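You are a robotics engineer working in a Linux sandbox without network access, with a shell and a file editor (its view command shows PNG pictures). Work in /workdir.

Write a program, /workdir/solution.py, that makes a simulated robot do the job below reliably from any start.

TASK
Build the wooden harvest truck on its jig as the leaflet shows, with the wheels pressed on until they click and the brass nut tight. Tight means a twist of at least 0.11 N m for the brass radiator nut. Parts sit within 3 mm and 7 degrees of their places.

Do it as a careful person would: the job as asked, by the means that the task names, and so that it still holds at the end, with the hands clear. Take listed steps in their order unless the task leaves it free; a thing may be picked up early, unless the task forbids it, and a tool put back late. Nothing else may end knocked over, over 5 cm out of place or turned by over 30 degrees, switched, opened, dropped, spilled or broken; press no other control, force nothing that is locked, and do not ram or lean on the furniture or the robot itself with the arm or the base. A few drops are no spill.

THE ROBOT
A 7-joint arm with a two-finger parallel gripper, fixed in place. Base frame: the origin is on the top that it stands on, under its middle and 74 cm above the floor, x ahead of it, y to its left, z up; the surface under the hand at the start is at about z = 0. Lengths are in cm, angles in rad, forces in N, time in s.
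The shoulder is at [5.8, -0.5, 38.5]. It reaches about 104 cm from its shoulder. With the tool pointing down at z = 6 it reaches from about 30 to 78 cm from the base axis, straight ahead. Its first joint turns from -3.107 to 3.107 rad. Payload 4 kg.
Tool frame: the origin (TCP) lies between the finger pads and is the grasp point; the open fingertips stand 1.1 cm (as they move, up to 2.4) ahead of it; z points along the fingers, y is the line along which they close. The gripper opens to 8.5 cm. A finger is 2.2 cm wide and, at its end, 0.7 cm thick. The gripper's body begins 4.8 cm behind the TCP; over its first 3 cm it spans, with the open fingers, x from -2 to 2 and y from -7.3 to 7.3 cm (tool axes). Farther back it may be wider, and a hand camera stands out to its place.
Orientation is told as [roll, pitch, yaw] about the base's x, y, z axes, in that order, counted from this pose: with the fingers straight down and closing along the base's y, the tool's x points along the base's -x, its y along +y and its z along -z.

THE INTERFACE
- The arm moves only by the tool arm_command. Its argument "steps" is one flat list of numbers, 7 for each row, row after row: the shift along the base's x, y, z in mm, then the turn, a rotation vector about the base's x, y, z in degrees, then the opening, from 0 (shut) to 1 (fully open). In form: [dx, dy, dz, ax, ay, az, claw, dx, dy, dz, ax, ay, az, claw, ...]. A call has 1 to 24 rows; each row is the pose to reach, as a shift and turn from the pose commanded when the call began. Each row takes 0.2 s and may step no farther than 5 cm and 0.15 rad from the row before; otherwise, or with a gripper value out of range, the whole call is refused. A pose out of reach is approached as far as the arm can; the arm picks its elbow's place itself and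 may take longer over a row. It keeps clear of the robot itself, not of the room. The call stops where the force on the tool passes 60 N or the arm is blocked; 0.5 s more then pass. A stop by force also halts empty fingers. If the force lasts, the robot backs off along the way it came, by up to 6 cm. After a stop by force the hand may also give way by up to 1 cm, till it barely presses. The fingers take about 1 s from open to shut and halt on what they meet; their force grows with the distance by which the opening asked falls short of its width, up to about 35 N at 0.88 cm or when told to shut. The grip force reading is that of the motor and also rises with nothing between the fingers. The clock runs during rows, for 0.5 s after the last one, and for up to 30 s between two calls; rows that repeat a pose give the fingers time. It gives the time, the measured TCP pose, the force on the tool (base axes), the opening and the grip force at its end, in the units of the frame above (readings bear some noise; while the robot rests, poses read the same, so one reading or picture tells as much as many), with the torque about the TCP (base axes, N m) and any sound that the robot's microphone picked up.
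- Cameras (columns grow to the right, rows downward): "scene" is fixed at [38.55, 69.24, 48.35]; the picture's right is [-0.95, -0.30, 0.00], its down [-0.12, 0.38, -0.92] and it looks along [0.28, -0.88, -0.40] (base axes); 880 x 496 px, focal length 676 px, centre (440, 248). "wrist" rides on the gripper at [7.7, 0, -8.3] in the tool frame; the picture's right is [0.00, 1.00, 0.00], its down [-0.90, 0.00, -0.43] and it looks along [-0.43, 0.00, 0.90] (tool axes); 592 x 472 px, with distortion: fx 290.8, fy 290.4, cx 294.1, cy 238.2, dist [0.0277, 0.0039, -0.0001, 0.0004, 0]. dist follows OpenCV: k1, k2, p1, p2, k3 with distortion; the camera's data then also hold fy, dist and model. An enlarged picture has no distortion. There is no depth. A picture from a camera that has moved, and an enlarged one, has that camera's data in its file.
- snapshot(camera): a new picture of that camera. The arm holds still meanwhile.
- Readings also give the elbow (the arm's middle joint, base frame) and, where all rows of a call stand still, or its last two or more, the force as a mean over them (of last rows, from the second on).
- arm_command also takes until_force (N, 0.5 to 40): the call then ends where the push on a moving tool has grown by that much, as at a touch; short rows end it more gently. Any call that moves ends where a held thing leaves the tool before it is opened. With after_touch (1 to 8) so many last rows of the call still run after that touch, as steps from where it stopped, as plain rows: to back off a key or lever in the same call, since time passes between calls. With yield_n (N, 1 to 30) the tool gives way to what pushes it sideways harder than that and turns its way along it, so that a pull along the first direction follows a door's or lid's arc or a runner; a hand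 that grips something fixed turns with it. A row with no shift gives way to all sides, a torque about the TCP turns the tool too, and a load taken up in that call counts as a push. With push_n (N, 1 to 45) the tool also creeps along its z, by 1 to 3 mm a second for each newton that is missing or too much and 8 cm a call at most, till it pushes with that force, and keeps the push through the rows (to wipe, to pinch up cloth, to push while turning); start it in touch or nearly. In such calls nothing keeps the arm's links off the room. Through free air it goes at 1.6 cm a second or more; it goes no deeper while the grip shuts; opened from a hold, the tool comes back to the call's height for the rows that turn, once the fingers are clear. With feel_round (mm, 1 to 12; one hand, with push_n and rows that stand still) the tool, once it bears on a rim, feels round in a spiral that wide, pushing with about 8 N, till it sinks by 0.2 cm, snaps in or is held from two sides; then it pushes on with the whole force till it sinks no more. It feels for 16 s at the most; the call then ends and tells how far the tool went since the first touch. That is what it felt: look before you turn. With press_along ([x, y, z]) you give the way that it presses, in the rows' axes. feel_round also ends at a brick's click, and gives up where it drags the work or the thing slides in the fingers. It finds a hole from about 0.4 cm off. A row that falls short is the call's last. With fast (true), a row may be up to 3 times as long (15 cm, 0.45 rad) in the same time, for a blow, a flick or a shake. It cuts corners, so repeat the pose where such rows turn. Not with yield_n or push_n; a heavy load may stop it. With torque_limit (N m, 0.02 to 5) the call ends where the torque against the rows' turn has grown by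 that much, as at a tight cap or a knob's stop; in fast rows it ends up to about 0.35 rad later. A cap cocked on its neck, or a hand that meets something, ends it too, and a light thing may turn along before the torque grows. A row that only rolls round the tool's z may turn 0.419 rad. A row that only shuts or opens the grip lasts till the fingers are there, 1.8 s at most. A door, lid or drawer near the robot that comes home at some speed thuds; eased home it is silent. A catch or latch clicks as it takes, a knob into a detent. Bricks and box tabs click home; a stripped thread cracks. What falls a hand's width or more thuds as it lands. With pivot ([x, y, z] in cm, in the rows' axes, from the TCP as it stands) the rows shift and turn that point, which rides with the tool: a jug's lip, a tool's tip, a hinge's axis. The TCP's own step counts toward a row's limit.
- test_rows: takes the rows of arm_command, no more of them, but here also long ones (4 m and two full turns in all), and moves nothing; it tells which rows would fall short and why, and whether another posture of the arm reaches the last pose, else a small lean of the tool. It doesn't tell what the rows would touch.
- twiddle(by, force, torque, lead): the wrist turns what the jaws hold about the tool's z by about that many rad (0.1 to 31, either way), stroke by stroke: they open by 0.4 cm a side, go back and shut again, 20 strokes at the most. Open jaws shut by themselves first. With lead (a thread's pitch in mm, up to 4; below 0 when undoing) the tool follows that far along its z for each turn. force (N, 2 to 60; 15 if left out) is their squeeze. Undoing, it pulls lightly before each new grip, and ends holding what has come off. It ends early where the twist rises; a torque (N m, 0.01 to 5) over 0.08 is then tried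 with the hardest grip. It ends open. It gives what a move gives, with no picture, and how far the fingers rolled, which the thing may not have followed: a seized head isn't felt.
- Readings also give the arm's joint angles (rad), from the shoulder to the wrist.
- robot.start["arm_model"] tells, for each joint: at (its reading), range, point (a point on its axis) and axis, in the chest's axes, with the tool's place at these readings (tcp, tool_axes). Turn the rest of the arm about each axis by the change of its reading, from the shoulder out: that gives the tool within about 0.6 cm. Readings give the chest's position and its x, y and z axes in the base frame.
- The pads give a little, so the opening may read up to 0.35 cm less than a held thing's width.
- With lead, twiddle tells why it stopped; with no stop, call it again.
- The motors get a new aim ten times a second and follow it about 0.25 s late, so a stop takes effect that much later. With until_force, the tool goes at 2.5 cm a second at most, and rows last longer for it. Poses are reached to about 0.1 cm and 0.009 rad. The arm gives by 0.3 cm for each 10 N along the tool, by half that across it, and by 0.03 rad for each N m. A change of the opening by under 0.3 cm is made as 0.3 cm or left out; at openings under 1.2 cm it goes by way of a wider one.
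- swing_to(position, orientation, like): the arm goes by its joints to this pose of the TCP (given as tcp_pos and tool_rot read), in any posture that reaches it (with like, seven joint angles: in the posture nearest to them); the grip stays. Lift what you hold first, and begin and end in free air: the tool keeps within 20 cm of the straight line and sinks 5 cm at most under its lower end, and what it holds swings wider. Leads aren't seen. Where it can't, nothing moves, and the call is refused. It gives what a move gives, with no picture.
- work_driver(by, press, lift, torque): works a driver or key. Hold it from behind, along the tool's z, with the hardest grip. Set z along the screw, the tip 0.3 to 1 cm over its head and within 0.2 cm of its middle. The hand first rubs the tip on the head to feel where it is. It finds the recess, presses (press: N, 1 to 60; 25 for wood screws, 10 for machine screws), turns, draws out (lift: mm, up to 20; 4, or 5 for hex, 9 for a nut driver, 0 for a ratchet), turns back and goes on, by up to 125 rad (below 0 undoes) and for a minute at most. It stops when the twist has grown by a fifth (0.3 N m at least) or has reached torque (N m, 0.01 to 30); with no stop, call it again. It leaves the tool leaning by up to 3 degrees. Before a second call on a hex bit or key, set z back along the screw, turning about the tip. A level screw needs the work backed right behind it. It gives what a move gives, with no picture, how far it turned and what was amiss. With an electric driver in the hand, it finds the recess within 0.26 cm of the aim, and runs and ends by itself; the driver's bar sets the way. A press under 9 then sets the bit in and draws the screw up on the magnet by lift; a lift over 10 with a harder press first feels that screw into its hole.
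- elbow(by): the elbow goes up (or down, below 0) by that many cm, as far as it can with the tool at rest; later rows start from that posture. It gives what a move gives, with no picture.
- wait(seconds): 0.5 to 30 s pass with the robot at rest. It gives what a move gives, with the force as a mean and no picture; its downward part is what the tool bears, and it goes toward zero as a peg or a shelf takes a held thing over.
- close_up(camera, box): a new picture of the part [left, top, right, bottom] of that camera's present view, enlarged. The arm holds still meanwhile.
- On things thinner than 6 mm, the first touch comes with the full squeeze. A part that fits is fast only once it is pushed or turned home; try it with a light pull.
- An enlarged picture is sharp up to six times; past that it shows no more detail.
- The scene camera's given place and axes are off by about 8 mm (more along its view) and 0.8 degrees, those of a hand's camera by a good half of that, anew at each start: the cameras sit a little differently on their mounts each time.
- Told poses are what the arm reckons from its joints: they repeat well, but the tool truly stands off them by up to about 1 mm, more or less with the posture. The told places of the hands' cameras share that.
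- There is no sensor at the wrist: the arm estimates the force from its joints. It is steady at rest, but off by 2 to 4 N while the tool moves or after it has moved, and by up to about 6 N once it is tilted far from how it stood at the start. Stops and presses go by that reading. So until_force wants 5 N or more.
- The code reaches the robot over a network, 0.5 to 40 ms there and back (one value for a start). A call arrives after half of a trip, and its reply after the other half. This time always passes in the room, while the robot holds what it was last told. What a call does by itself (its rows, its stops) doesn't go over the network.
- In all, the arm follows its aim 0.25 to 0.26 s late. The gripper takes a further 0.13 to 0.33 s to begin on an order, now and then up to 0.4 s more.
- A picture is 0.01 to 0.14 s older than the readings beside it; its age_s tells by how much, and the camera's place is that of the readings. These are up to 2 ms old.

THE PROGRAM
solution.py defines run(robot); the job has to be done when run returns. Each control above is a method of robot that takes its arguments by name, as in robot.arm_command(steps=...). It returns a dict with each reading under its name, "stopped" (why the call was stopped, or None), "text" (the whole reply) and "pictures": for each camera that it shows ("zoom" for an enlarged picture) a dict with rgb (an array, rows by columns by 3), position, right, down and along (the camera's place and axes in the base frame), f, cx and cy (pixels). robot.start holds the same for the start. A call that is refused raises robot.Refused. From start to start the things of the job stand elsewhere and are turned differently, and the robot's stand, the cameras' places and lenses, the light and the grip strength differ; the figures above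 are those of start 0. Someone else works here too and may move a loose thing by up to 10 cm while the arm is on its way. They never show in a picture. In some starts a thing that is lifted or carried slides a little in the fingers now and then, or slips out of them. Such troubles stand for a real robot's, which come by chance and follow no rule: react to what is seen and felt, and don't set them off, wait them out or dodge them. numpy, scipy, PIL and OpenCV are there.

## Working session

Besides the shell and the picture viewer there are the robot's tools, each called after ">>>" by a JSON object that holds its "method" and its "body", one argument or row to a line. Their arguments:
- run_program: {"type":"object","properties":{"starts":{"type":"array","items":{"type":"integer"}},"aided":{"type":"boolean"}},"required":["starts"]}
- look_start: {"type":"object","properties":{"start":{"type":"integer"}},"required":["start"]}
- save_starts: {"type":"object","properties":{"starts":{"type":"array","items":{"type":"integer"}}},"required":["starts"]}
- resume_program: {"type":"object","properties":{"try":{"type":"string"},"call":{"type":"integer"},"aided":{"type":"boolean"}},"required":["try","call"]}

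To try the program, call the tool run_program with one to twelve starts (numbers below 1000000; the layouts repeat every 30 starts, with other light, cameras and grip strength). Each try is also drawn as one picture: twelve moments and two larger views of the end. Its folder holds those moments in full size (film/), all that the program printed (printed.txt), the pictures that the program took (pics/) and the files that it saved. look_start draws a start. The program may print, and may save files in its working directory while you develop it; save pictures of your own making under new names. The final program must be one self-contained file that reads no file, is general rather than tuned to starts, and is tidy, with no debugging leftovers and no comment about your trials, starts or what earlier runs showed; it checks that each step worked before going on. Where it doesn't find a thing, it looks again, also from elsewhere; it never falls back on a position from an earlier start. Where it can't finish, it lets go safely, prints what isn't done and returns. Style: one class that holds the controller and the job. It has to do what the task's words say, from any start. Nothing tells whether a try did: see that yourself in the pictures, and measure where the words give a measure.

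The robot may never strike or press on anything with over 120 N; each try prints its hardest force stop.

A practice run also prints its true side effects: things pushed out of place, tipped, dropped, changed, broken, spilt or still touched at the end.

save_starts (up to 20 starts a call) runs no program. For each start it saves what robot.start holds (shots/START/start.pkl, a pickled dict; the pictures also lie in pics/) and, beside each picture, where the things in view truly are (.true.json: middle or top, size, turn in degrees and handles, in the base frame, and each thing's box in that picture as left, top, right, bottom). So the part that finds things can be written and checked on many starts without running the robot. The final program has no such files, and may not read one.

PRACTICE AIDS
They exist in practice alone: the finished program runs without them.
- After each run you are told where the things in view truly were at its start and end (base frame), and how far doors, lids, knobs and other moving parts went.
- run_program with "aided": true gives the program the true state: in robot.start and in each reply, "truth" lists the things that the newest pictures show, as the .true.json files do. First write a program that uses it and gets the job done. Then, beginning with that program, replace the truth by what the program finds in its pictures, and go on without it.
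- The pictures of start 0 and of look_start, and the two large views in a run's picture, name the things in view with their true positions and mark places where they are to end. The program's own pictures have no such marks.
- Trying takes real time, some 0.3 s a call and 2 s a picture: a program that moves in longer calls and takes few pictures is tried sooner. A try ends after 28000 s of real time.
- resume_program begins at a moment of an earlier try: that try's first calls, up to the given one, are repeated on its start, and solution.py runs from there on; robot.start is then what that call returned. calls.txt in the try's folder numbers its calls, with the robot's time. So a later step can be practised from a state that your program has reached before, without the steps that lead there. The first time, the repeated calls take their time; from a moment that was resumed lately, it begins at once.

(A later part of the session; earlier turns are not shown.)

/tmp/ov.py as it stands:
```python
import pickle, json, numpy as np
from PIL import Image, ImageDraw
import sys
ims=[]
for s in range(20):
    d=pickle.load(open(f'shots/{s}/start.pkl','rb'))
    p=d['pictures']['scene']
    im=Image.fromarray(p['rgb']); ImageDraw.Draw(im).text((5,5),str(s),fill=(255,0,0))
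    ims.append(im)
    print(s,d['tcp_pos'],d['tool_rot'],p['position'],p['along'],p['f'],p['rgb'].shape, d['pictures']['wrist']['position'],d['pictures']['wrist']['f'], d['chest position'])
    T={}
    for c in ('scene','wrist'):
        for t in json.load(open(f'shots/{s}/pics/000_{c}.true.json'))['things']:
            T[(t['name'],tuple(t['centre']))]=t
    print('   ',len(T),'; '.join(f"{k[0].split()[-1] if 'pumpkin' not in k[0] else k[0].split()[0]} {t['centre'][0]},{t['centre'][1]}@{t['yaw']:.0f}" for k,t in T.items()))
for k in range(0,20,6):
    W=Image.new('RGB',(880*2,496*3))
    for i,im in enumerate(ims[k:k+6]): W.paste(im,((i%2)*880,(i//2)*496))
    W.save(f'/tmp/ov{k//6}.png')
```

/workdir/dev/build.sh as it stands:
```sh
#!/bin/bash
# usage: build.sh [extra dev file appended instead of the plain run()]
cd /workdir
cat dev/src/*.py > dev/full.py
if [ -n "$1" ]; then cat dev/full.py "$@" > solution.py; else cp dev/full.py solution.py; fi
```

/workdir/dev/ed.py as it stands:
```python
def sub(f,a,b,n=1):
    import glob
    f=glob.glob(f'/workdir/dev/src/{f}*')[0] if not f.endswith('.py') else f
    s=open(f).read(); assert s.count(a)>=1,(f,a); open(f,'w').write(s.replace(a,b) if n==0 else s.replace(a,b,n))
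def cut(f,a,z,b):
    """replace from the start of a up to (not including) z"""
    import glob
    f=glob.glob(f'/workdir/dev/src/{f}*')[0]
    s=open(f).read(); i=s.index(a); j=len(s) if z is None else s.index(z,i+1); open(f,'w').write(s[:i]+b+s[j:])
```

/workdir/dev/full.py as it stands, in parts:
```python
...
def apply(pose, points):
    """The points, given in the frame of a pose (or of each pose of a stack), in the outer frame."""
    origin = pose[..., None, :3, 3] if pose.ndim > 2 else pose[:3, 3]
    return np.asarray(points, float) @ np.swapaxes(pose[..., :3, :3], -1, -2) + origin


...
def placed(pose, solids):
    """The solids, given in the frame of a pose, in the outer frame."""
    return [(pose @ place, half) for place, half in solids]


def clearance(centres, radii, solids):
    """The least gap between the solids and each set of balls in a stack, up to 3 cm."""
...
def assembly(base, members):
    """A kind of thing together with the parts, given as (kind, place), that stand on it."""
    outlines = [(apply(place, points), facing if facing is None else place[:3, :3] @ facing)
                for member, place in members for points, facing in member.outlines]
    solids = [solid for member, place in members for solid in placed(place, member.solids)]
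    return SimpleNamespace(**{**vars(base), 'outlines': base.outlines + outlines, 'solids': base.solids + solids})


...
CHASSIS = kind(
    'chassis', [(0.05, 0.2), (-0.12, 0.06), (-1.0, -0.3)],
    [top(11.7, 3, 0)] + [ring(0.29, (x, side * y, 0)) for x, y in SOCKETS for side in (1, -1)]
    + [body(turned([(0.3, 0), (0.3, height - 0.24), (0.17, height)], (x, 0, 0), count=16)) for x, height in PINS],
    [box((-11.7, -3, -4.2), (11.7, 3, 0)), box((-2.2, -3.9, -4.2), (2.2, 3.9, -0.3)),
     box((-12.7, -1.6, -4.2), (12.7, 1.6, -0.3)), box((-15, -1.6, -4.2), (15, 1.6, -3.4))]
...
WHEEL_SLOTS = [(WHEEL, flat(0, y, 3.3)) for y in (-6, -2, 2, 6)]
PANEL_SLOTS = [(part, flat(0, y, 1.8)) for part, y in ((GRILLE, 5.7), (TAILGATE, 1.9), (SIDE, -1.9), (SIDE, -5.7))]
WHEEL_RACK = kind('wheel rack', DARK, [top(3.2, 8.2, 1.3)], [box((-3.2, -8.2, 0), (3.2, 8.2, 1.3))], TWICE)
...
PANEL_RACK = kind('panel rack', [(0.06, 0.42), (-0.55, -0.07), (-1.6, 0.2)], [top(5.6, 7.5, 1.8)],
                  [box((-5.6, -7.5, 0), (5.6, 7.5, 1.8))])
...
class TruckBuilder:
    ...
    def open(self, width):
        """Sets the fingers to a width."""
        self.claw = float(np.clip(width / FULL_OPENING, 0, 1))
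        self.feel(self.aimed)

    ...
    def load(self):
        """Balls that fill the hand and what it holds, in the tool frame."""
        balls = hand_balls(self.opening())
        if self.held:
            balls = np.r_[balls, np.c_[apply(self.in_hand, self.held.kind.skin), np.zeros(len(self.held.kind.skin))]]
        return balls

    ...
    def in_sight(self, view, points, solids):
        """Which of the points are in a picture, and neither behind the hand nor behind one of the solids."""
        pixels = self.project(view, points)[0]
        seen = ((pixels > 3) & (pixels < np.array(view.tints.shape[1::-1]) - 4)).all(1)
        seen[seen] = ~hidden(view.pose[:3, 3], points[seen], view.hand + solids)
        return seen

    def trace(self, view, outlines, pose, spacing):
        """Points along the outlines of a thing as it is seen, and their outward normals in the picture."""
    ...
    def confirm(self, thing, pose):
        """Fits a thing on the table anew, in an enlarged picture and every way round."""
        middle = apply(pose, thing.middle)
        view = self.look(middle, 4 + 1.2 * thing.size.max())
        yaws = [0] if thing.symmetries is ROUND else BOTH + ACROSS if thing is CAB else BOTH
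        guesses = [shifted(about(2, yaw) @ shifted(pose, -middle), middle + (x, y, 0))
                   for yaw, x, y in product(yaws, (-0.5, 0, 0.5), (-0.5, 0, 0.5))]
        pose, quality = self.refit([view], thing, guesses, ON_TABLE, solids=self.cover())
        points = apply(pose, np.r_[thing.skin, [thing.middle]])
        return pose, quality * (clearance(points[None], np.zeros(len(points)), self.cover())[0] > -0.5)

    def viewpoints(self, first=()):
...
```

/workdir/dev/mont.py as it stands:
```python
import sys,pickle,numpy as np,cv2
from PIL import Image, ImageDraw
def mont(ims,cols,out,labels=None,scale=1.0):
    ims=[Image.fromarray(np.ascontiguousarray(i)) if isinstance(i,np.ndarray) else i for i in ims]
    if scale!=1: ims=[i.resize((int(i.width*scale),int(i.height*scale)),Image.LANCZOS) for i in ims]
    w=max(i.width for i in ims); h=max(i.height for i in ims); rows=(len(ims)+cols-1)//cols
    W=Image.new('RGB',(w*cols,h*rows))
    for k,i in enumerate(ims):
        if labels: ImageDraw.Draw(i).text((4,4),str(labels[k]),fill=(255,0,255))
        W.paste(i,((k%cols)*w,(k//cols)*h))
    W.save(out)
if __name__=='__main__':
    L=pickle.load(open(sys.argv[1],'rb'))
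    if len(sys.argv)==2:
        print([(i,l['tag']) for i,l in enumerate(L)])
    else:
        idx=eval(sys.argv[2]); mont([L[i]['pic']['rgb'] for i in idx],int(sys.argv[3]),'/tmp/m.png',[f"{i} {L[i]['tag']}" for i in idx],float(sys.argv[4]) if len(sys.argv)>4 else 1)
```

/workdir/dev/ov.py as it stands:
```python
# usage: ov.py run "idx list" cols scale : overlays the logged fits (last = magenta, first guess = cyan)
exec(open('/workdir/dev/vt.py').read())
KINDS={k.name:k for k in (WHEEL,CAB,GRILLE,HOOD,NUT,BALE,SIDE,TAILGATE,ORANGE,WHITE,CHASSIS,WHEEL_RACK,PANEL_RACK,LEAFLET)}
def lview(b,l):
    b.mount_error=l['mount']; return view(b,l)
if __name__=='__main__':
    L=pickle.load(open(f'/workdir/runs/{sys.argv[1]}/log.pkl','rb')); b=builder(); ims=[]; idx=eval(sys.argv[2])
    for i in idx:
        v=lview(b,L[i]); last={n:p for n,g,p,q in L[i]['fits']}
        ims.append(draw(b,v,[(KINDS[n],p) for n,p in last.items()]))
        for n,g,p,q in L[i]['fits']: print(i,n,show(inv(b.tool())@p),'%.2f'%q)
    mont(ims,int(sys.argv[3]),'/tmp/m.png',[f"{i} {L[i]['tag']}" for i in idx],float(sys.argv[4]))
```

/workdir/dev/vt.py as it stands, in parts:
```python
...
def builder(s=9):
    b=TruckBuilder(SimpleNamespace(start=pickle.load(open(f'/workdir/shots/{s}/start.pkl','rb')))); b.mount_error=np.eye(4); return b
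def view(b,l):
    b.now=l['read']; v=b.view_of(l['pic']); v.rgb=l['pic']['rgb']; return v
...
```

```bash
cd /workdir && python dev/ov.py 047_start90 "[9,10,11,18]" 2 1.3; sed -n 105,235p dev/src/20_parts.py
```

```text
10 wheel rack 1.122 -15.200 35.057 | [157.76  13.03 119.69] 0.81
11 panel rack -30.054 13.204 20.292 | [158.74  14.36 123.03] 0.94
            rests.append(shifted(turn, -apply(turn, skin).min(0) * UP - apply(turn, middle) * [1, 1, 0]))
    holds = sum(holds, [])
    for axes in (about(2, pi / 2), np.eye(4), about(0, pi / 2))[:1 if spin.any() else 3] if holds else ():
        holds += makeshift_grips(hull, skin, axes, BOTH if len(symmetries) == 1 or axes[2, 1] > 0.5 else [0])
    return SimpleNamespace(
        name=name, colours=np.reshape(colours, (-1, 3, 2)), outlines=outlines, patches=outlines[:1], solids=solids,
        skin=skin, core=core, middle=middle, size=np.ptp(hull, axis=0), symmetries=symmetries, spin=spin, rests=rests,
        entry=np.array(entry, float), slack=slack, clarity=clarity, grips=[np.array(column) for column in zip(*holds)])


def assembly(base, members):
    """A kind of thing together with the parts, given as (kind, place), that stand on it."""
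    outlines = [(apply(place, points), facing if facing is None else place[:3, :3] @ facing)
                for member, place in members for points, facing in member.outlines]
    solids = [solid for member, place in members for solid in placed(place, member.solids)]
    return SimpleNamespace(**{**vars(base), 'outlines': base.outlines + outlines, 'solids': base.solids + solids})


TEAL = [(-0.9, -0.3), (-0.1, 0.4), (-2.2, 0.4)]
DARK = [(-0.2, 0.08), (-0.1, 0.3), (-2.6, -0.7)]
PALE = [(-0.12, 0.0), (0.055, 0.25), (-0.3, 0.6)]
CREAM = [(-0.08, -0.025), (0.045, 0.15), (0.17, 0.6)]
SHADED_CREAM = [(0.04, 0.1), (-0.17, -0.08), (-0.8, -0.35)]
ORANGE_RED = [(0.42, 1.1), (-1.1, -0.2), (-1.6, 0.1)]

WHEEL = kind(
    'wheel', DARK + TEAL + CREAM,
    [body(turned([(2.25, -0.8), (2.5, -0.55), (2.5, 0.55), (2.25, 0.8)], axis=1))]
    + [ring(radius, (0, 0.8 * side, 0), 1, side) for radius, side in product((1.9, 1.42, 0.5), (1, -1))],
    [drum(2.5, 0.55, (0, 0, 0), axis=1), drum(2.25, 0.8, (0, 0, 0), axis=1)],
    np.concatenate([turn @ about(1, np.arange(36) * pi / 18) for turn in TWICE]), (0, 1.5, 0), 0,
    [grips(5.0, -1.75, 1.75, (0.4, -0.4), ACROSS[:1]), grips(5.0, -0.9, 0.9, (0.4, -0.4), ACROSS[:1], cost=1.5)])
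CAB = kind(
    'cab', TEAL,
    [body(rounded([(x, y, z) for y in (-2.58, 2.58) for x, z in
                   ((-2.48, 0.3), (2.48, 0.3), (2.48, 6.28), (-1.5, 6.28), (-2.48, 3.7))], 0.32)),
     mark([(2.81, -1.6, 4.4), (2.81, 1.6, 4.4), (2.81, 1.6, 5.75), (2.81, -1.6, 5.75)], (1, 0, 0)),
     mark([(-2.72, -2.3, 4.1), (-2.72, 2.3, 4.1), (-1.93, 2.3, 6.1), (-1.93, -2.3, 6.1)], (-0.93, 0, 0.37))]
    + [mark([(x, 2.91 * side, z) for x, z in ((-2.08, 3.9), (-1.27, 5.9), (1.91, 5.9), (1.91, 3.9))], (0, side, 0))
       for side in (1, -1)] + holes(1.2, -1.2),
    [box((-2.8, -2.9, 0), (2.8, 2.9, 4.2)), box((-1.9, -2.9, 3), (2.8, 2.9, 6.6))], ONCE, (0, 0, 1.3), 0.5,
    [grips(5.8, 3.5, 1.2, (0, 1.2, -1.2), BOTH), grips(5.6, 1.2, 1.0, (1.6, -1.6), ACROSS, cost=1)])
GRILLE = kind(
    'grille', [(-0.15, 0.0), (0.08, 0.3), (-1.0, 0.3)],
    [body(block((-2.8, -0.4, 0), (2.8, 0.4, 3.2), 0.22)),
     mark([(x, 0.43, z) for x, z in ((-1.3, 0.35), (1.3, 0.35), (1.3, 2.77), (-1.3, 2.77))], (0, 1, 0))] + pegs(1.4)
    + [body(turned([(0.57, 0.4), (0.5, 0.52), (0.3, 0.63)], (x, 0, 2.1), axis=1)) for x in (2.05, -2.05)],
    [box((-2.8, -0.4, 0), (2.8, 0.4, 3.2))] + peg_solids(1.4), ONCE, (0, 0, 1.1), 0.5,
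    [grips(0.8, 0.8, 1.0, (0, 1.5, -1.5), BOTH), grips(5.6, 0.6, 1.0, (0,), ACROSS, cost=1)])
HOOD = kind(
    'hood', TEAL, [body(block((-3.2, -2.4, 0), (3.2, 2.4, 3.4), 0.72)), ring(0.34, (-1.2, 0, 3.4))] + holes(-1.2, 1.6),
    [(flat(z=1.7), np.array([2.9, 2.1, 1.4]) + bulge) for bulge in 0.3 * np.eye(3)], ONCE, (0, 0, 4.2), 0.6,
    [grips(4.8, 0.5, 1.0, (0, 1.3, -1.3), BOTH), grips(4.8, 1.2, 0.7, (0, 1.3, -1.3), BOTH, cost=0.6),
     grips(6.4, 0.8, 0.9, (0,), ACROSS, cost=0.8)])
NUT = kind(
    'nut', [(0.0, 0.35), (-1.7, -0.5), (-1.6, 0.2)],
    [body(turned([(1.036, 0), (1.036, 1.09), (0.8, 1.57)])), ring(0.8, (0, 0, 1.57))] + holes(0),
    [drum(1.04, 0.55, (0, 0, 0.55)), drum(0.8, 0.8, (0, 0, 0.8))], ROUND, (0, 0, 0.8), 0,
    [grips(2.08, 0.14, 0.4)])
BALE = kind(
    'bale', [(0.0, 0.14), (-0.65, -0.25), (-0.55, 0.3)],
    [body(block((-4, -1.9, 0), (4, 1.9, 1.6), 0.32)), ring(0.35, (2, 0, 1.6)), ring(0.35, (-2, 0, 1.6))],
    [box((-4, -1.9, 0), (4, 1.9, 1.6))], TWICE, (0, 0, 2.9), 0.6,
    [grips(3.8, 0.14, 0.6, (0, 2.3, -2.3)), grips(8.0, 0.14, 0.6, (0,), ACROSS[:1], cost=2)])
POSTS = [((x - 0.35, -0.35, 0), (x + 0.35, 0.35, 2.8)) for x in (-2.9, 0, 2.9)]
SIDE = kind(
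    'side', [(0.16, 0.42), (-0.55, -0.15), (-1.6, -0.2)],
    [body(block((-4.2, -0.19, 0), (4.2, 0.19, 2.8), 0.08)), top(4.18, 0.17, 2.77)]
    + [body(block(*post, 0.08)) for post in POSTS] + pegs(2.9),
    [box((-4.2, -0.19, 0), (4.2, 0.19, 2.8))] + [box(*post) for post in POSTS] + peg_solids(2.9),
    TWICE, (0, 0, 1.1), 0.55, [grips(0.7, 1.25, 0.7, (0, 2.9, -2.9))], 0.85)
TAILGATE = kind(
    'tailgate', CREAM + SHADED_CREAM + ORANGE_RED,
    [body(block((-2.8, -0.35, 0), (2.8, 0.35, 2.6), 0.16)), top(2.78, 0.33, 2.52)] + pegs(1.2),
    [box((-2.8, -0.35, 0), (2.8, 0.35, 2.6))] + peg_solids(1.2), TWICE, (0, 0, 1.1), 0.55,
    [grips(0.7, 1.25, 0.6, (0, 1.5, -1.5)), grips(5.6, 0.5, 0.9, (0,), ACROSS[:1], cost=0.6)])
PUMPKIN = [(1.75 * (1 - abs(z) ** 3.33) ** 0.3, 1.525 * (1 + z)) for z in np.sin(np.linspace(-1.5, 1.5, 19))]
ORANGE, WHITE = (
    kind(name, colour,
         [body(turned(PUMPKIN)), body(turned([(0.49, 3.02), (0.22, 3.9)])), ring(0.22, (0, 0, 3.9))] + holes(0),
         [drum(1.75, 0.9, (0, 0, 1.52)), drum(1.2, 1.52, (0, 0, 1.52)), drum(0.25, 0.45, (0, 0, 3.45))],
         ROUND, (0, 0, 1.3), 0.7, [grips(3.55, 0.7, 0.8), grips(3.55, 1.2, 0.4, cost=1.5)], 0.92)
    for name, colour in (('orange pumpkin', ORANGE_RED), ('white pumpkin', PALE)))

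# The frame of the chassis lies in the middle of its deck, with x toward the tailgate.
DECK_HEIGHT, THREAD = 4.2, 0.6
TIGHT, FIRM = 0.15, 0.25  # Twists for the nut, in N m.
PINS = [(-8.3, 4.2), (-5.5, 1.3), (-2.1, 1.3), (0.3, 1.3), (4.4, 2.9), (8.4, 2.9)]
SOCKETS = [(-10.9, 1.4), (3.5, 2.45), (9.3, 2.45), (11.15, 1.2)]
AXLES = [(x, side) for side in (1, -1) for x in (-7.3, 6.9)]
CHASSIS = kind(
    'chassis', [(0.05, 0.2), (-0.12, 0.06), (-1.0, -0.3)],
    [top(11.7, 3, 0)] + [ring(0.29, (x, side * y, 0)) for x, y in SOCKETS for side in (1, -1)]
    + [body(turned([(0.3, 0), (0.3, height - 0.24), (0.17, height)], (x, 0, 0), count=16)) for x, height in PINS],
    [box((-11.7, -3, -4.2), (11.7, 3, 0)), box((-2.2, -3.9, -4.2), (2.2, 3.9, -0.3)),
     box((-12.7, -1.6, -4.2), (12.7, 1.6, -0.3)), box((-15, -1.6, -4.2), (15, 1.6, -3.4))]
    + [drum(0.3, height / 2, (x, 0, height / 2)) for x, height in PINS]
    + [drum(0.3, 0.9, (x, 3.9 * side, -0.7), axis=1) for x, side in AXLES])
TABLE, WALL = box((-200, -200, -10), (200, 200, -DECK_HEIGHT)), box((-200, 44, -10), (200, 60, 200))
KEEP_CLEAR = [box((-13, -7, -4), (13, 7, 5)), box((-200, -60, -10), (200, -22, 10))]
LEAFLET = kind(
    'leaflet', PALE, [mark([(-21, -9.65, 0.2), (21, -9.65, 0.2), (21, 3.7, 26.5), (-21, 3.7, 26.5)], (0, -0.89, 0.45))],
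    [box((-21, -9.65, 0), (21, 9.65, 0.3)), (flat(0, -2.9, 13.3) @ about(0, -0.47), np.array([21, 0.2, 14.9]))])

# The racks, and where the parts stand in them.
WHEEL_SLOTS = [(WHEEL, flat(0, y, 3.3)) for y in (-6, -2, 2, 6)]
PANEL_SLOTS = [(part, flat(0, y, 1.8)) for part, y in ((GRILLE, 5.7), (TAILGATE, 1.9), (SIDE, -1.9), (SIDE, -5.7))]
WHEEL_RACK = kind('wheel rack', DARK, [top(3.2, 8.2, 1.3)], [box((-3.2, -8.2, 0), (3.2, 8.2, 1.3))], TWICE)
WHEEL_RACK.patches = [body(apply(slot, WHEEL.outlines[0][0])) for _, slot in WHEEL_SLOTS]
PANEL_RACK = kind('panel rack', [(0.06, 0.42), (-0.55, -0.07), (-1.6, 0.2)], [top(5.6, 7.5, 1.8)],
                  [box((-5.6, -7.5, 0), (5.6, 7.5, 1.8))])

# The leaflet's steps: each part, and its place in the frame of the chassis.
STEPS = [(WHEEL, flat(x, 4.1 * side, -0.7, 0 if side > 0 else pi)) for x, side in AXLES] + [
    (CAB, flat(-0.9)), (GRILLE, flat(-10.9, yaw=pi / 2)), (HOOD, flat(-7.1)), (NUT, flat(-8.3, 0, 3.4)),
    (BALE, flat(6.4)), (SIDE, flat(6.4, 2.45)), (SIDE, flat(6.4, -2.45)), (TAILGATE, flat(11.15, yaw=pi / 2)),
    (ORANGE, flat(4.4, 0, 1.6)), (WHITE, flat(8.4, 0, 1.6))]

# How far a fit may be expected to move a pose: along x, y and z, then about them.
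ON_TABLE = np.array([1, 1, 0.03, 0.003, 0.003, 0.5])
GRIPPED = np.array([0.04, 0.1, 0.04, 0.006, 0.015, 0.01])
SLID = np.array([0.03, 0.1, 0.3, 0.006, 0.015, 0.01])
LEVEL = np.array([1, 1, 0.5, 0.01, 0.01, 0.1])
NEARLY = np.array([0.1, 0.1, 0.1, 0.003, 0.003, 0.01])
SEATED = np.array([0.04, 0.04, 0.2, 0.03, 0.03, 0.05])
FREE = np.array([1, 1, 1, 0.4, 0.4, 0.4])
```

View /tmp/m.png

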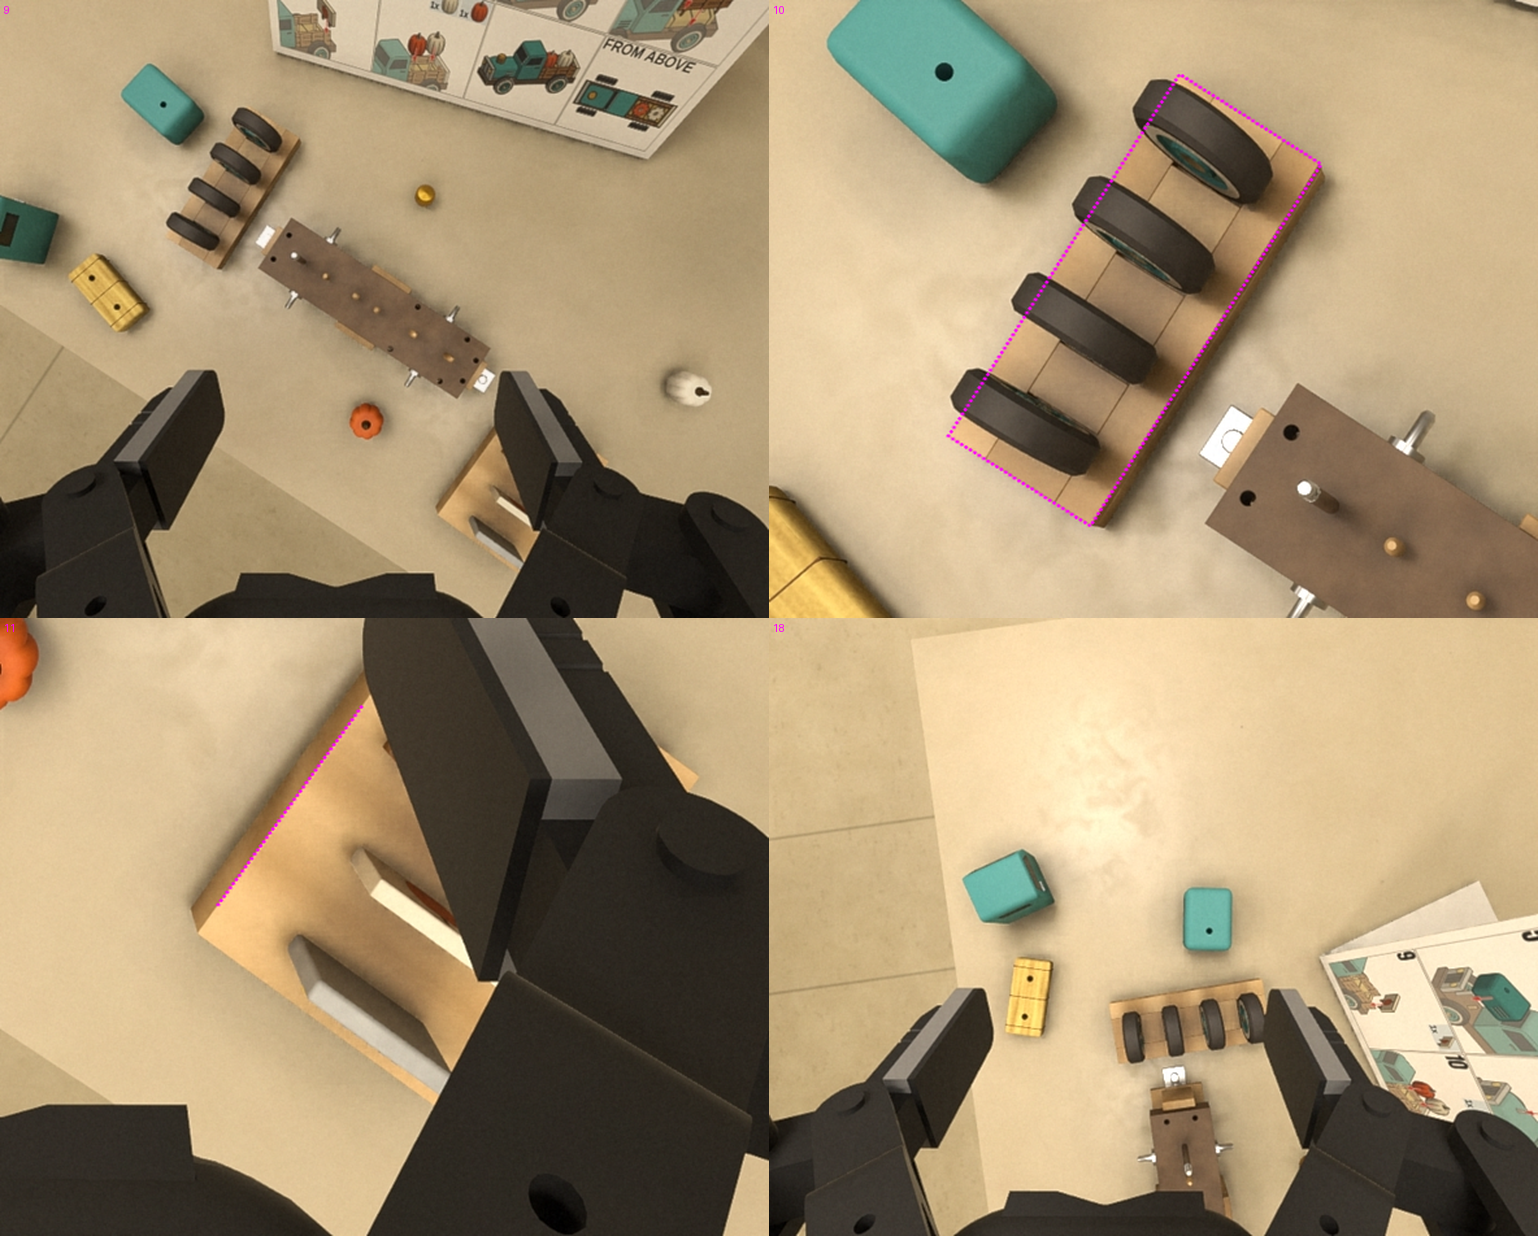

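```bash
cd /workdir && cat dev/vt.py; cat > dev/sight_test.py <<'E'
exec(open('/workdir/dev/ov.py').read().split("if __name__")[0])
import glob
b=builder(); rows=[]
for r in sorted(glob.glob('/workdir/runs/03[12]_*')+glob.glob('/workdir/runs/04[047]_*')):
    try: L=pickle.load(open(r+'/log.pkl','rb'))
    except Exception as e: continue
    for i,l in enumerate(L[:32]):
        if l['tag'].startswith('grasp'): break
        for n,g,p,q in l['fits']:
            if n in('chassis','leaflet') or q<0.62: continue
            v=lview(b,l); th=KINDS[n]; pts=apply(p,th.skin)
            cover=l['screens']+placed(l['chassis'],CHASSIS.solids)
            rows.append((b.in_sight(v,pts,[]).mean(),b.in_sight(v,pts,cover).mean(),r.split('/')[-1],i,n,q))
rows.sort()
print(len(rows))
for x in rows[:45]: print('%.2f %.2f %s %d %s %.2f'%x)
print('by cover'); rows.sort(key=lambda x:x[1]-x[0])
for x in rows[:12]: print('%.2f %.2f %s %d %s %.2f'%x)
E
python dev/sight_test.py
```

```text
import sys,pickle,time; sys.path.insert(0,'/workdir/dev')
exec(open('/workdir/dev/full.py').read()); exec(open('/workdir/dev/truthworld.py').read())
from mont import mont
np.set_printoptions(precision=3,suppress=True,linewidth=160)
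def builder(s=9):
    b=TruckBuilder(SimpleNamespace(start=pickle.load(open(f'/workdir/shots/{s}/start.pkl','rb')))); b.mount_error=np.eye(4); return b
def view(b,l):
    b.now=l['read']; v=b.view_of(l['pic']); v.rgb=l['pic']['rgb']; return v
def draw(b,v,items,solids=(),crop=None):
    im=v.rgb.copy()
    for th,pose in items:
        P,N=b.trace(v,th.outlines,pose,4); ok=b.in_sight(v,P,list(solids)+placed(pose,grown(th.solids,-0.14)))
        for u,o in zip(b.project(v,P)[0],ok):
            if o: cv2.circle(im,(int(u[0]*16),int(u[1]*16)),12,(255,0,255),-1,cv2.LINE_AA,4)
    return im
def show(P): return '%.3f %.3f %.3f | %s'%(*P[:3,3],np.degrees(Rotation.from_matrix(P[:3,:3]).as_euler('xyz')).round(2))
396
0.00 0.00 032_start40 11 panel rack 0.81
0.00 0.00 044_start70 12 panel rack 0.90
0.00 0.00 047_start90 11 panel rack 0.94
0.25 0.25 031_start0 11 panel rack 0.94
0.25 0.25 031_start19 11 panel rack 0.93
0.25 0.25 040_start46 11 panel rack 0.93
0.25 0.25 040_start49 11 panel rack 0.91
0.25 0.25 040_start60 11 panel rack 0.90
0.25 0.25 047_start73 11 panel rack 0.91
0.25 0.25 047_start79 11 panel rack 0.91
0.32 0.32 040_start64 11 cab 1.00
0.49 0.49 032_start34 11 cab 1.00
0.50 0.50 031_start1 12 panel rack 0.88
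0.50 0.50 031_start11 11 panel rack 0.86
0.50 0.50 031_start12 11 panel rack 0.90
0.50 0.50 032_start37 13 panel rack 0.95
0.50 0.50 040_start41 12 panel rack 0.92
0.50 0.50 040_start61 11 panel rack 0.87
0.50 0.50 044_start67 11 panel rack 0.92
0.50 0.50 044_start72 11 panel rack 0.90
0.50 0.50 047_start71 11 panel rack 0.88
0.54 0.54 047_start76 12 hood 1.00
0.56 0.56 032_start44 15 orange pumpkin 0.90
0.57 0.57 031_start16 12 hood 1.00
0.58 0.58 047_start93 15 orange pumpkin 1.01
0.59 0.59 032_start45 14 orange pumpkin 1.04
0.60 0.60 032_start44 13 hood 1.00
0.60 0.60 047_start79 12 cab 0.99
0.60 0.60 040_start63 15 orange pumpkin 1.00
0.61 0.61 047_start74 17 hood 1.00
0.61 0.61 044_start66 15 orange pumpkin 0.95
0.61 0.61 032_start43 12 hood 1.00
0.63 0.63 047_start75 14 orange pumpkin 1.06
0.63 0.63 031_start0 12 cab 1.00
0.63 0.63 040_start60 12 cab 1.00
0.68 0.68 031_start1 15 bale 1.00
0.68 0.68 031_start15 14 orange pumpkin 0.98
0.72 0.72 040_start49 12 cab 0.99
0.75 0.75 031_start18 19 panel rack 0.88
0.75 0.75 031_start6 11 panel rack 0.88
0.75 0.75 032_start33 10 wheel rack 0.82
0.75 0.75 032_start38 11 panel rack 0.88
0.75 0.75 032_start39 11 panel rack 0.87
0.75 0.75 040_start36 11 panel rack 0.86
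0.75 0.75 040_start48 19 panel rack 0.90
by cover
1.00 0.75 032_start32 10 wheel rack 0.84
1.00 0.75 040_start62 10 wheel rack 0.80
0.77 0.66 032_start44 16 white pumpkin 1.06
0.00 0.00 032_start40 11 panel rack 0.81
0.00 0.00 044_start70 12 panel rack 0.90
0.00 0.00 047_start90 11 panel rack 0.94
0.25 0.25 031_start0 11 panel rack 0.94
0.25 0.25 031_start19 11 panel rack 0.93
0.25 0.25 040_start46 11 panel rack 0.93
0.25 0.25 040_start49 11 panel rack 0.91
0.25 0.25 040_start60 11 panel rack 0.90
0.25 0.25 047_start73 11 panel rack 0.91
```

```bash
cd /workdir && cp -r dev/src dev/src_v9 && python - <<'E'
exec(open('/workdir/dev/ed.py').read())
sub('47','''        """Fits a thing on the table anew, in an enlarged picture and every way round."""''','''        """Fits a thing on the table anew, enlarged and every way round; it counts only if it is in full view."""''')
sub('47','''        return pose, quality * (clearance(points[None], np.zeros(len(points)), self.cover())[0] > -0.5)
''','''        has_room = clearance(points[None], np.zeros(len(points)), self.cover())[0] > -0.5
        seen = self.in_sight(view, self.trace(view, thing.outlines, pose, 5)[0], self.cover())
        return pose, quality * has_room * (seen.sum() > 0.7 * len(seen))
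''')
E
bash dev/build.sh dev/diag.py; cat > dev/sight_test.py <<'E'
exec(open('/workdir/dev/ov.py').read().split("if __name__")[0])
import glob
KINDS['wheel rack']=assembly(WHEEL_RACK,WHEEL_SLOTS); KINDS['panel rack']=assembly(PANEL_RACK,PANEL_SLOTS)
b=builder(); rows=[]
for r in sorted(glob.glob('/workdir/runs/03[12]_*')+glob.glob('/workdir/runs/04[047]_*')):
    try: L=pickle.load(open(r+'/log.pkl','rb'))
    except Exception as e: continue
    for i,l in enumerate(L[:32]):
        if l['tag'].startswith('grasp'): break
        for n,g,p,q in l['fits']:
            if n in('chassis','leaflet') or q<0.62: continue
            v=lview(b,l); th=KINDS[n]; pts=b.trace(v,th.outlines,p,5)[0]
            cover=l['screens']+placed(l['chassis'],CHASSIS.solids)+[s for nm,pp,_,_ in l['state'] for s in placed(pp,KINDS[nm].solids)]
            rows.append((b.in_sight(v,pts,[]).mean(),b.in_sight(v,pts,cover).mean(),r.split('/')[-1],i,n,q))
rows.sort(key=lambda x:x[1])
print(len(rows), sum(x[1]<=0.7 for x in rows))
for x in rows[:50]: print('%.2f %.2f %s %d %s %.2f'%x)
E
python dev/sight_test.py; awk 'length>120 {print FILENAME":"FNR}' dev/src/*.py
```

```text
396 43
0.09 0.09 044_start70 12 panel rack 0.90
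0.09 0.09 047_start90 11 panel rack 0.94
0.13 0.13 032_start40 11 panel rack 0.81
1.00 0.22 047_start93 13 hood 1.00
1.00 0.22 032_start33 13 hood 1.00
1.00 0.22 040_start63 13 hood 1.00
1.00 0.22 044_start70 14 hood 1.00
0.23 0.23 047_start73 11 panel rack 0.91
0.26 0.26 047_start79 11 panel rack 0.91
0.27 0.27 040_start60 11 panel rack 0.90
0.88 0.27 040_start46 13 hood 0.70
0.28 0.28 031_start19 11 panel rack 0.93
0.29 0.29 040_start46 11 panel rack 0.93
0.30 0.30 040_start49 11 panel rack 0.91
0.32 0.32 031_start0 11 panel rack 0.94
0.39 0.39 032_start45 14 orange pumpkin 1.04
0.41 0.41 047_start75 14 orange pumpkin 1.06
0.41 0.41 032_start37 13 panel rack 0.95
0.43 0.43 040_start64 11 cab 1.00
0.44 0.44 040_start41 12 panel rack 0.92
0.45 0.45 031_start1 12 panel rack 0.88
0.47 0.47 032_start34 11 cab 1.00
0.48 0.48 044_start67 11 panel rack 0.92
0.49 0.49 032_start44 15 orange pumpkin 0.90
0.49 0.49 031_start15 14 orange pumpkin 0.98
0.50 0.50 032_start44 13 hood 1.00
0.52 0.52 047_start74 17 hood 1.00
0.52 0.52 044_start66 15 orange pumpkin 0.95
0.53 0.53 047_start76 12 hood 1.00
0.53 0.53 047_start71 11 panel rack 0.88
0.54 0.54 040_start61 11 panel rack 0.87
0.55 0.55 031_start16 12 hood 1.00
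0.66 0.58 032_start44 16 white pumpkin 1.06
0.58 0.58 031_start11 11 panel rack 0.86
0.63 0.63 032_start44 12 cab 0.99
0.63 0.63 032_start43 12 hood 1.00
0.64 0.64 040_start60 12 cab 1.00
0.64 0.64 031_start0 12 cab 1.00
0.65 0.65 044_start72 11 panel rack 0.90
0.66 0.66 047_start93 15 orange pumpkin 1.01
0.68 0.68 040_start63 15 orange pumpkin 1.00
0.69 0.69 047_start74 16 cab 0.90
0.70 0.70 031_start12 11 panel rack 0.90
0.74 0.74 047_start79 12 cab 0.99
0.75 0.75 031_start6 11 panel rack 0.88
0.75 0.75 044_start66 11 panel rack 0.88
0.76 0.76 040_start49 12 cab 0.99
0.77 0.77 032_start39 11 panel rack 0.87
0.77 0.77 040_start36 11 panel rack 0.86
0.77 0.77 031_start19 12 cab 1.00
```

```bash
cd /workdir && sed -n 1,140p dev/src/60_job.py; sed -n 255,330p dev/src/60_job.py
```

```text
    # Handling parts.

    def close_look(self, thing, pose):
        """An enlarged picture of a thing."""
        return self.look(apply(pose, thing.middle), 3 + 1.2 * thing.size.max())

    def lean(self):
        """The angle about the tool's y from its z to the way down."""
        return np.arctan2(*-self.tool()[2, [0, 2]])

    def grasp(self, plan):
        """Closes the fingers on a part with the planned grip."""
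        part, thing = plan.part, plan.part.kind
        grip = inv(part.pose) @ plan.take
        self.open(plan.width + SPARE)
        self.travel(plan.take @ flat(z=-7))
        for back in (2.5, 0):
            guesses = [shifted(part.pose, (x, y, 0)) for x, y in product((0, -0.4, 0.4) if back else (0,), repeat=2)]
            view = self.close_look(thing, part.pose)
            pose, quality = self.refit([view], thing, guesses, ON_TABLE, solids=self.cover(part))
            if quality < 0.55:
                part.lost = True
                raise Setback(f'the {thing.name} is not where it was')
            part.pose = pose
            self.move(pose @ grip @ flat(z=-back), 0.4 + back, until_force=8)
        self.open(0)
        if abs(self.opening() - plan.width) > 0.4 or self.opening() < 0.15:
            self.open(plan.width + SPARE)
            part.lost = True
            raise Setback(f'the {thing.name} was not gripped')
        self.held, self.width, self.leant = part, max(plan.width, self.opening()), self.lean()
        self.gripped = self.in_hand = shifted(inv(grip), (inv(self.tool()) @ part.pose - inv(grip))[:3, 3] * [1, 0, 1])

    def lift(self):
        """Raises the held part into free air, slowly at first, and looks how it sits in the fingers."""
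        self.move(shifted(self.aimed, 1.5 * UP), 0.3)
        self.move(self.above(self.aimed))
        self.inspect()

    def inspect(self):
        """Measures how the held part, which may have slid or turned, sits in the fingers; tells whether it was seen."""
        thing, tool, lean = self.held.kind, self.tool(), self.lean()
        views, solids = [self.close_look(thing, tool @ self.in_hand)], self.cover(self.held)
        before, pads = tool @ self.gripped, flat(z=fingertip(self.opening()) - 0.7)
        pose, best = self.fit(views, thing, before, GRIPPED, 0.25, tool, solids)
        best += 0.07 - 0.8 * max(np.abs(apply(pose - before, thing.skin)).max() - 0.1, 0)
        moves = [(down, 0) for down in (0.3, -0.3, 0.6, -0.6, 0.9, -0.9, 1.2)]
        moves += product((0, 0.5), (-0.06, 0.06, -0.2, 0.2))
        for angle, (down, turn) in product(np.linspace(lean, self.leant, 1 + int(abs(lean - self.leant) / 0.2)), moves):
            if best < 0.95:
                axes = tool @ pads @ about(1, angle)
                guess = axes @ flat(z=down) @ about(1, turn) @ inv(axes) @ before
                slid, score = self.fit(views, thing, guess, SLID, 0.25, axes, solids)
                score -= norm(turn_between(before, slid))
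                if score > max(best, 0.5):
                    pose, best, self.gripped = slid, score, inv(tool) @ slid
        if best > 0.5:
            self.in_hand, self.leant = inv(tool) @ pose, lean
        return best > 0.5

    def truck_in(self, view, last):
        """The pose of the chassis as the camera has it in this view, or the last one if the view shows too little."""
        fitted = [part for part in self.parts if part.place is not None]
        truck = assembly(CHASSIS, [(part.kind, part.place) for part in fitted])
        held = self.held_solids()
        pose, quality = self.fit([view], truck, self.chassis, NEARLY, 0.25, self.chassis, held)
        if quality < 0.25 and self.match(view, truck, last, 0.06, held).count > 100:
            raise Setback('the truck is not where it was')
        if quality < 0.45:
            return last
        shift = inv(self.chassis) @ pose
        self.chassis = self.chassis @ flat(*shift[:2, 3] / 2, 0, heading(shift) / 2)
        for part in fitted:
            part.pose = self.chassis @ part.place
        return pose

    def line_up(self, place, offset):
        """Brings the held part to an offset from its place; gives that place as the camera has it."""
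        truck = self.chassis
        for _ in range(5):
            if not self.inspect():
                break
            truck = self.truck_in(self.look(), truck)
            hover = shifted(truck @ place @ inv(self.in_hand), offset)
            miss = np.abs(apply((hover - self.aimed) @ self.in_hand, self.held.kind.skin)).max()
            self.move(hover, 1.0, until_force=8)
            if miss < 0.3:
                return truck @ place
        raise Setback('the part in the hand could not be lined up')

    def push(self, pose, force=6):
        """Takes the tool slowly to a pose, or as far as it gets with this force."""
        way = (pose - self.aimed)[:3, 3]
        for left in np.arange(norm(way) // 2.4, -1, -1):
            if self.feel(shifted(pose, -2.4 * left * way / max(norm(way), 2.4)), 0.1, until_force=force):
                break

    def lower(self, goal, slack, force=6):
        """Lowers the held part toward a goal, as far as the fingers have room."""
        stops = shifted(goal @ inv(self.in_hand), np.outer(np.linspace(-0.1, slack, 8), UP))
        gaps = hand_gap(stops, hand_balls(self.width + RELEASE), self.obstacles())
        self.push(stops[np.minimum(gaps, 0.1).argmax()], force)

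    def height_over(self, goal):
        """How far the held part is above a goal."""
        return (self.tool() @ self.in_hand - goal)[2, 3]

    def press_wheel(self, goal):
        """Slides the held wheel onto its axle and presses on, by small steps, just till it clicks."""
        home, at_rest = goal @ inv(self.in_hand), np.array(self.now['wrist_force'])
        way = -goal[:3, :3] @ WHEEL.entry / norm(WHEEL.entry)
        for depth in np.arange(max((self.aimed - home)[:3, 3] @ way, -0.2), 0.45, 0.06):
            stopped = self.feel(shifted(home, depth * way), 0.1, until_force=8)
            self.held.fast = 'snap' in self.now['text']
            if self.held.fast or stopped or (at_rest - self.now['wrist_force']) @ way > 11:
                break
        return self.held.fast

    def twist(self, angle, torque):
        """Screws the nut on by an angle or until the twist has risen to a torque; tells what stopped it."""
        stopped = self.call('twiddle', by=angle, force=15, torque=torque, lead=1.0)
        self.aimed, self.claw = self.tool(), self.opening() / FULL_OPENING
        return stopped or ''

    def screw_nut(self, goal):
        """Sets the held nut on its thread and turns it until it is tight; tells whether it took the thread.

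        The torque is known only roughly, so the nut has to stop a fresh turn at once, and then gets a firmer one.
        """
        nut, height = self.held, min(THREAD - 0.3, self.height_over(goal) - 0.1)
        self.feel(shifted(goal @ inv(self.in_hand), height * UP), 0.04, until_force=6)
        if self.height_over(goal) > THREAD + 0.15:
            return False
        for _ in range(7):
            stopped = self.twist(30, TIGHT)
            if stopped and 'torque asked for' not in stopped:
                break
            nut.fast = bool(stopped) and self.now['fingers rolled'] < 1
            self.feel(shifted(self.aimed, ((goal - self.aimed)[2, 3] + fingertip(self.width) + 0.5) * UP))
            if nut.fast:
    def install(self, thing, place):
        """Gets a part of a kind to its place on the truck."""
        self.failed, reviewed = [], 0
        for _ in range(40):
            goal, plan = self.chassis @ place, None
            try:
                if not self.held and len(self.failed) >= reviewed + 2:
                    reviewed = len(self.failed)
                    self.review()
                for part in self.loose():
                    if part.lost and not self.held:
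                        self.search(part)
                    at_rest = part is not self.held and not part.lost
                    if part.kind is thing and at_rest and self.is_home(part, part.pose, goal):
                        part.place = place
                        return
                if self.held or not any(part.lost for part in self.loose()):
                    plan = self.next_move(thing, goal)
                    if plan:
                        self.carry_out(plan, goal)
                    elif self.failed:
                        self.failed, reviewed = [], 0
                    else:
                        break
            except Setback as setback:
                print(f'{thing.name}: {str(setback).splitlines()[0]}')
                with suppress(Setback):
                    self.recover(plan)
        raise Impasse(f'the {thing.name} could not be fitted')

    def retire(self):
        """Sets down what is in the hand and takes the hand clear."""
        with suppress(Setback):
            plan = self.put_aside(self.held) if self.held else None
            if plan:
                self.put_down(plan.goal)
        with suppress(Setback):
            if self.held:
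                self.push(shifted(self.aimed, -self.aimed[2, 3] * UP))
                self.let_go(self.tool() @ self.in_hand)
            self.feel(shifted(self.aimed, 10 * UP), until_force=10)

    def build(self):
        """Does the steps of the leaflet in their order, or tells which are left."""
        steps = list(STEPS)
        try:
            self.take_stock()
            while steps:
                self.install(*steps[0])
                del steps[0]
            print('The truck is built.')
        except Exception as reason:
            print(f'Stopped: {reason}. Not fitted:', ', '.join(thing.name for thing, _ in steps))
        self.retire()


def run(robot):
    TruckBuilder(robot).build()
```

```bash
cd /workdir && for r in 047_start93 040_start46; do sed -n 10,28p runs/$r/diag.txt | cut -c1-150; echo; done; python dev/ov.py 047_start93 "[12,13]" 2 1.0
```

```text
[26 52]   fit 8 leaflet [ 0.55 -1.21  0.25] [-1.7 -0.1  2.7] q 0.87
[29 55]   find 9 wheel rack 57.79 43.82 0.00|-0.0 0.0 -107.9 0.62
[30 55]   fit 10 wheel rack [-0.06 -0.65 -0.02] [  77.4   -0.6 -162. ] q 0.81
[30 55]   find 10 panel rack 35.03 4.75 -0.01|-0.0 0.0 73.1 0.65
[31 55]   fit 11 panel rack [-0.1  -0.68 -0.02] [  77.4   -0.5 -162.5] q 0.87
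[31 55]   find 11 cab 74.43 47.13 0.01|-0.1 0.0 -122.6 1.00
[32 55]   fit 12 cab [-0.1  -0.68 -0.06] [  77.4   -0.7 -162.3] q 1.00
[32 55]   find 12 hood 74.26 46.53 -0.00|0.0 -0.0 147.3 0.60
[33 55]   fit 13 hood [-0.45 -1.71 -0.21] [-0.1 -0.   0.3] q 1.00
[33 55]   find 13 bale 38.61 34.80 -0.00|0.0 0.0 142.2 0.91
[34 55]   fit 14 bale [-0.09 -0.64 -0.05] [-0.2 -0.   0.4] q 1.00
[34 55]   find 14 orange pumpkin 22.46 22.51 -0.00|0.0 0.0 90.0 0.98
[35 55]   fit 15 orange pumpkin [-0.01  0.01 -0.01] [-0. -0. -0.] q 1.01
[35 55]   find 15 white pumpkin 37.02 19.80 0.00|0.0 -0.0 90.0 0.43
[36 55]   fit 16 white pumpkin [-0.19 -0.   -0.09] [ 0. -0.  0.] q 0.40
[36 55]   find 16 nut 31.12 26.28 -0.00|0.0 0.0 60.0 0.93
[37 55]   fit 17 nut [ 0.02 -0.04  0.01] [-0. -0. -0.] q 0.99
[40 83]   find 18 hood 52.37 58.86 -0.01|0.0 0.0 30.3 1.02
[41 83]   fit 19 hood [ 0.54 -0.4   0.25] [-77.1  -0.2 162.6] q 1.00

[27 52]   fit 8 leaflet [-0.22 -0.49 -0.1 ] [-1.  -0.   2.1] q 0.65
[30 54]   find 9 wheel rack 74.47 -21.97 0.00|-0.0 0.1 133.2 0.79
[31 54]   fit 10 wheel rack [-0.56 -0.34 -0.28] [-77.   -0.6 162.3] q 0.82
[31 54]   find 10 panel rack 42.30 14.01 0.00|0.0 -0.0 -48.0 0.43
[32 54]   fit 11 panel rack [-1.11  0.48 -0.52] [-77.   -0.4 162.5] q 0.93
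[32 54]   find 11 cab 76.23 -35.64 -0.01|0.1 -0.1 137.6 1.04
[33 54]   fit 12 cab [-0.53 -0.39 -0.26] [-77.1  -0.4 162.3] q 1.00
[33 54]   find 12 hood 75.58 -35.43 0.00|0.0 0.0 -132.4 0.71
[34 54]   fit 13 hood [-0.02 -1.4  -0.01] [ 0.1 -0.  -0.1] q 0.70
[34 54]   find 13 bale 58.77 -27.85 0.01|-0.0 0.0 41.6 1.01
[35 54]   fit 14 bale [-0.51 -0.4  -0.24] [ 0. -0. -0.] q 0.98
[35 54]   find 14 white pumpkin 46.97 -16.18 -0.00|0.0 -0.0 -120.0 0.84
[36 54]   fit 15 white pumpkin [0.01 0.01 0.  ] [-0.  0. -0.] q 0.91
[36 54]   find 15 nut 77.89 -28.36 -0.00|-0.0 0.0 105.0 0.97
[37 54]   fit 16 nut [0.   0.01 0.  ] [0. 0. 0.] q 0.99
[40 73]   find 17 hood 69.40 -45.17 -0.02|0.0 0.0 93.6 1.04
[41 73]   fit 18 hood [-0.1  -0.71 -0.03] [  77.7   -0.4 -161.6] q 1.00
[45 82]   find 19 orange pumpkin 30.03 19.22 -0.00|0.0 0.0 -105.0 1.01
[46 82]   fit 20 orange pumpkin [ 0.03 -0.01  0.01] [0. 0. 0.] q 0.89

12 cab -8.719 -33.384 30.526 | [155.97  -8.78  70.39] 1.00
13 hood -8.722 -33.925 30.553 | [-170.4   -23.74  -23.27] 1.00
```

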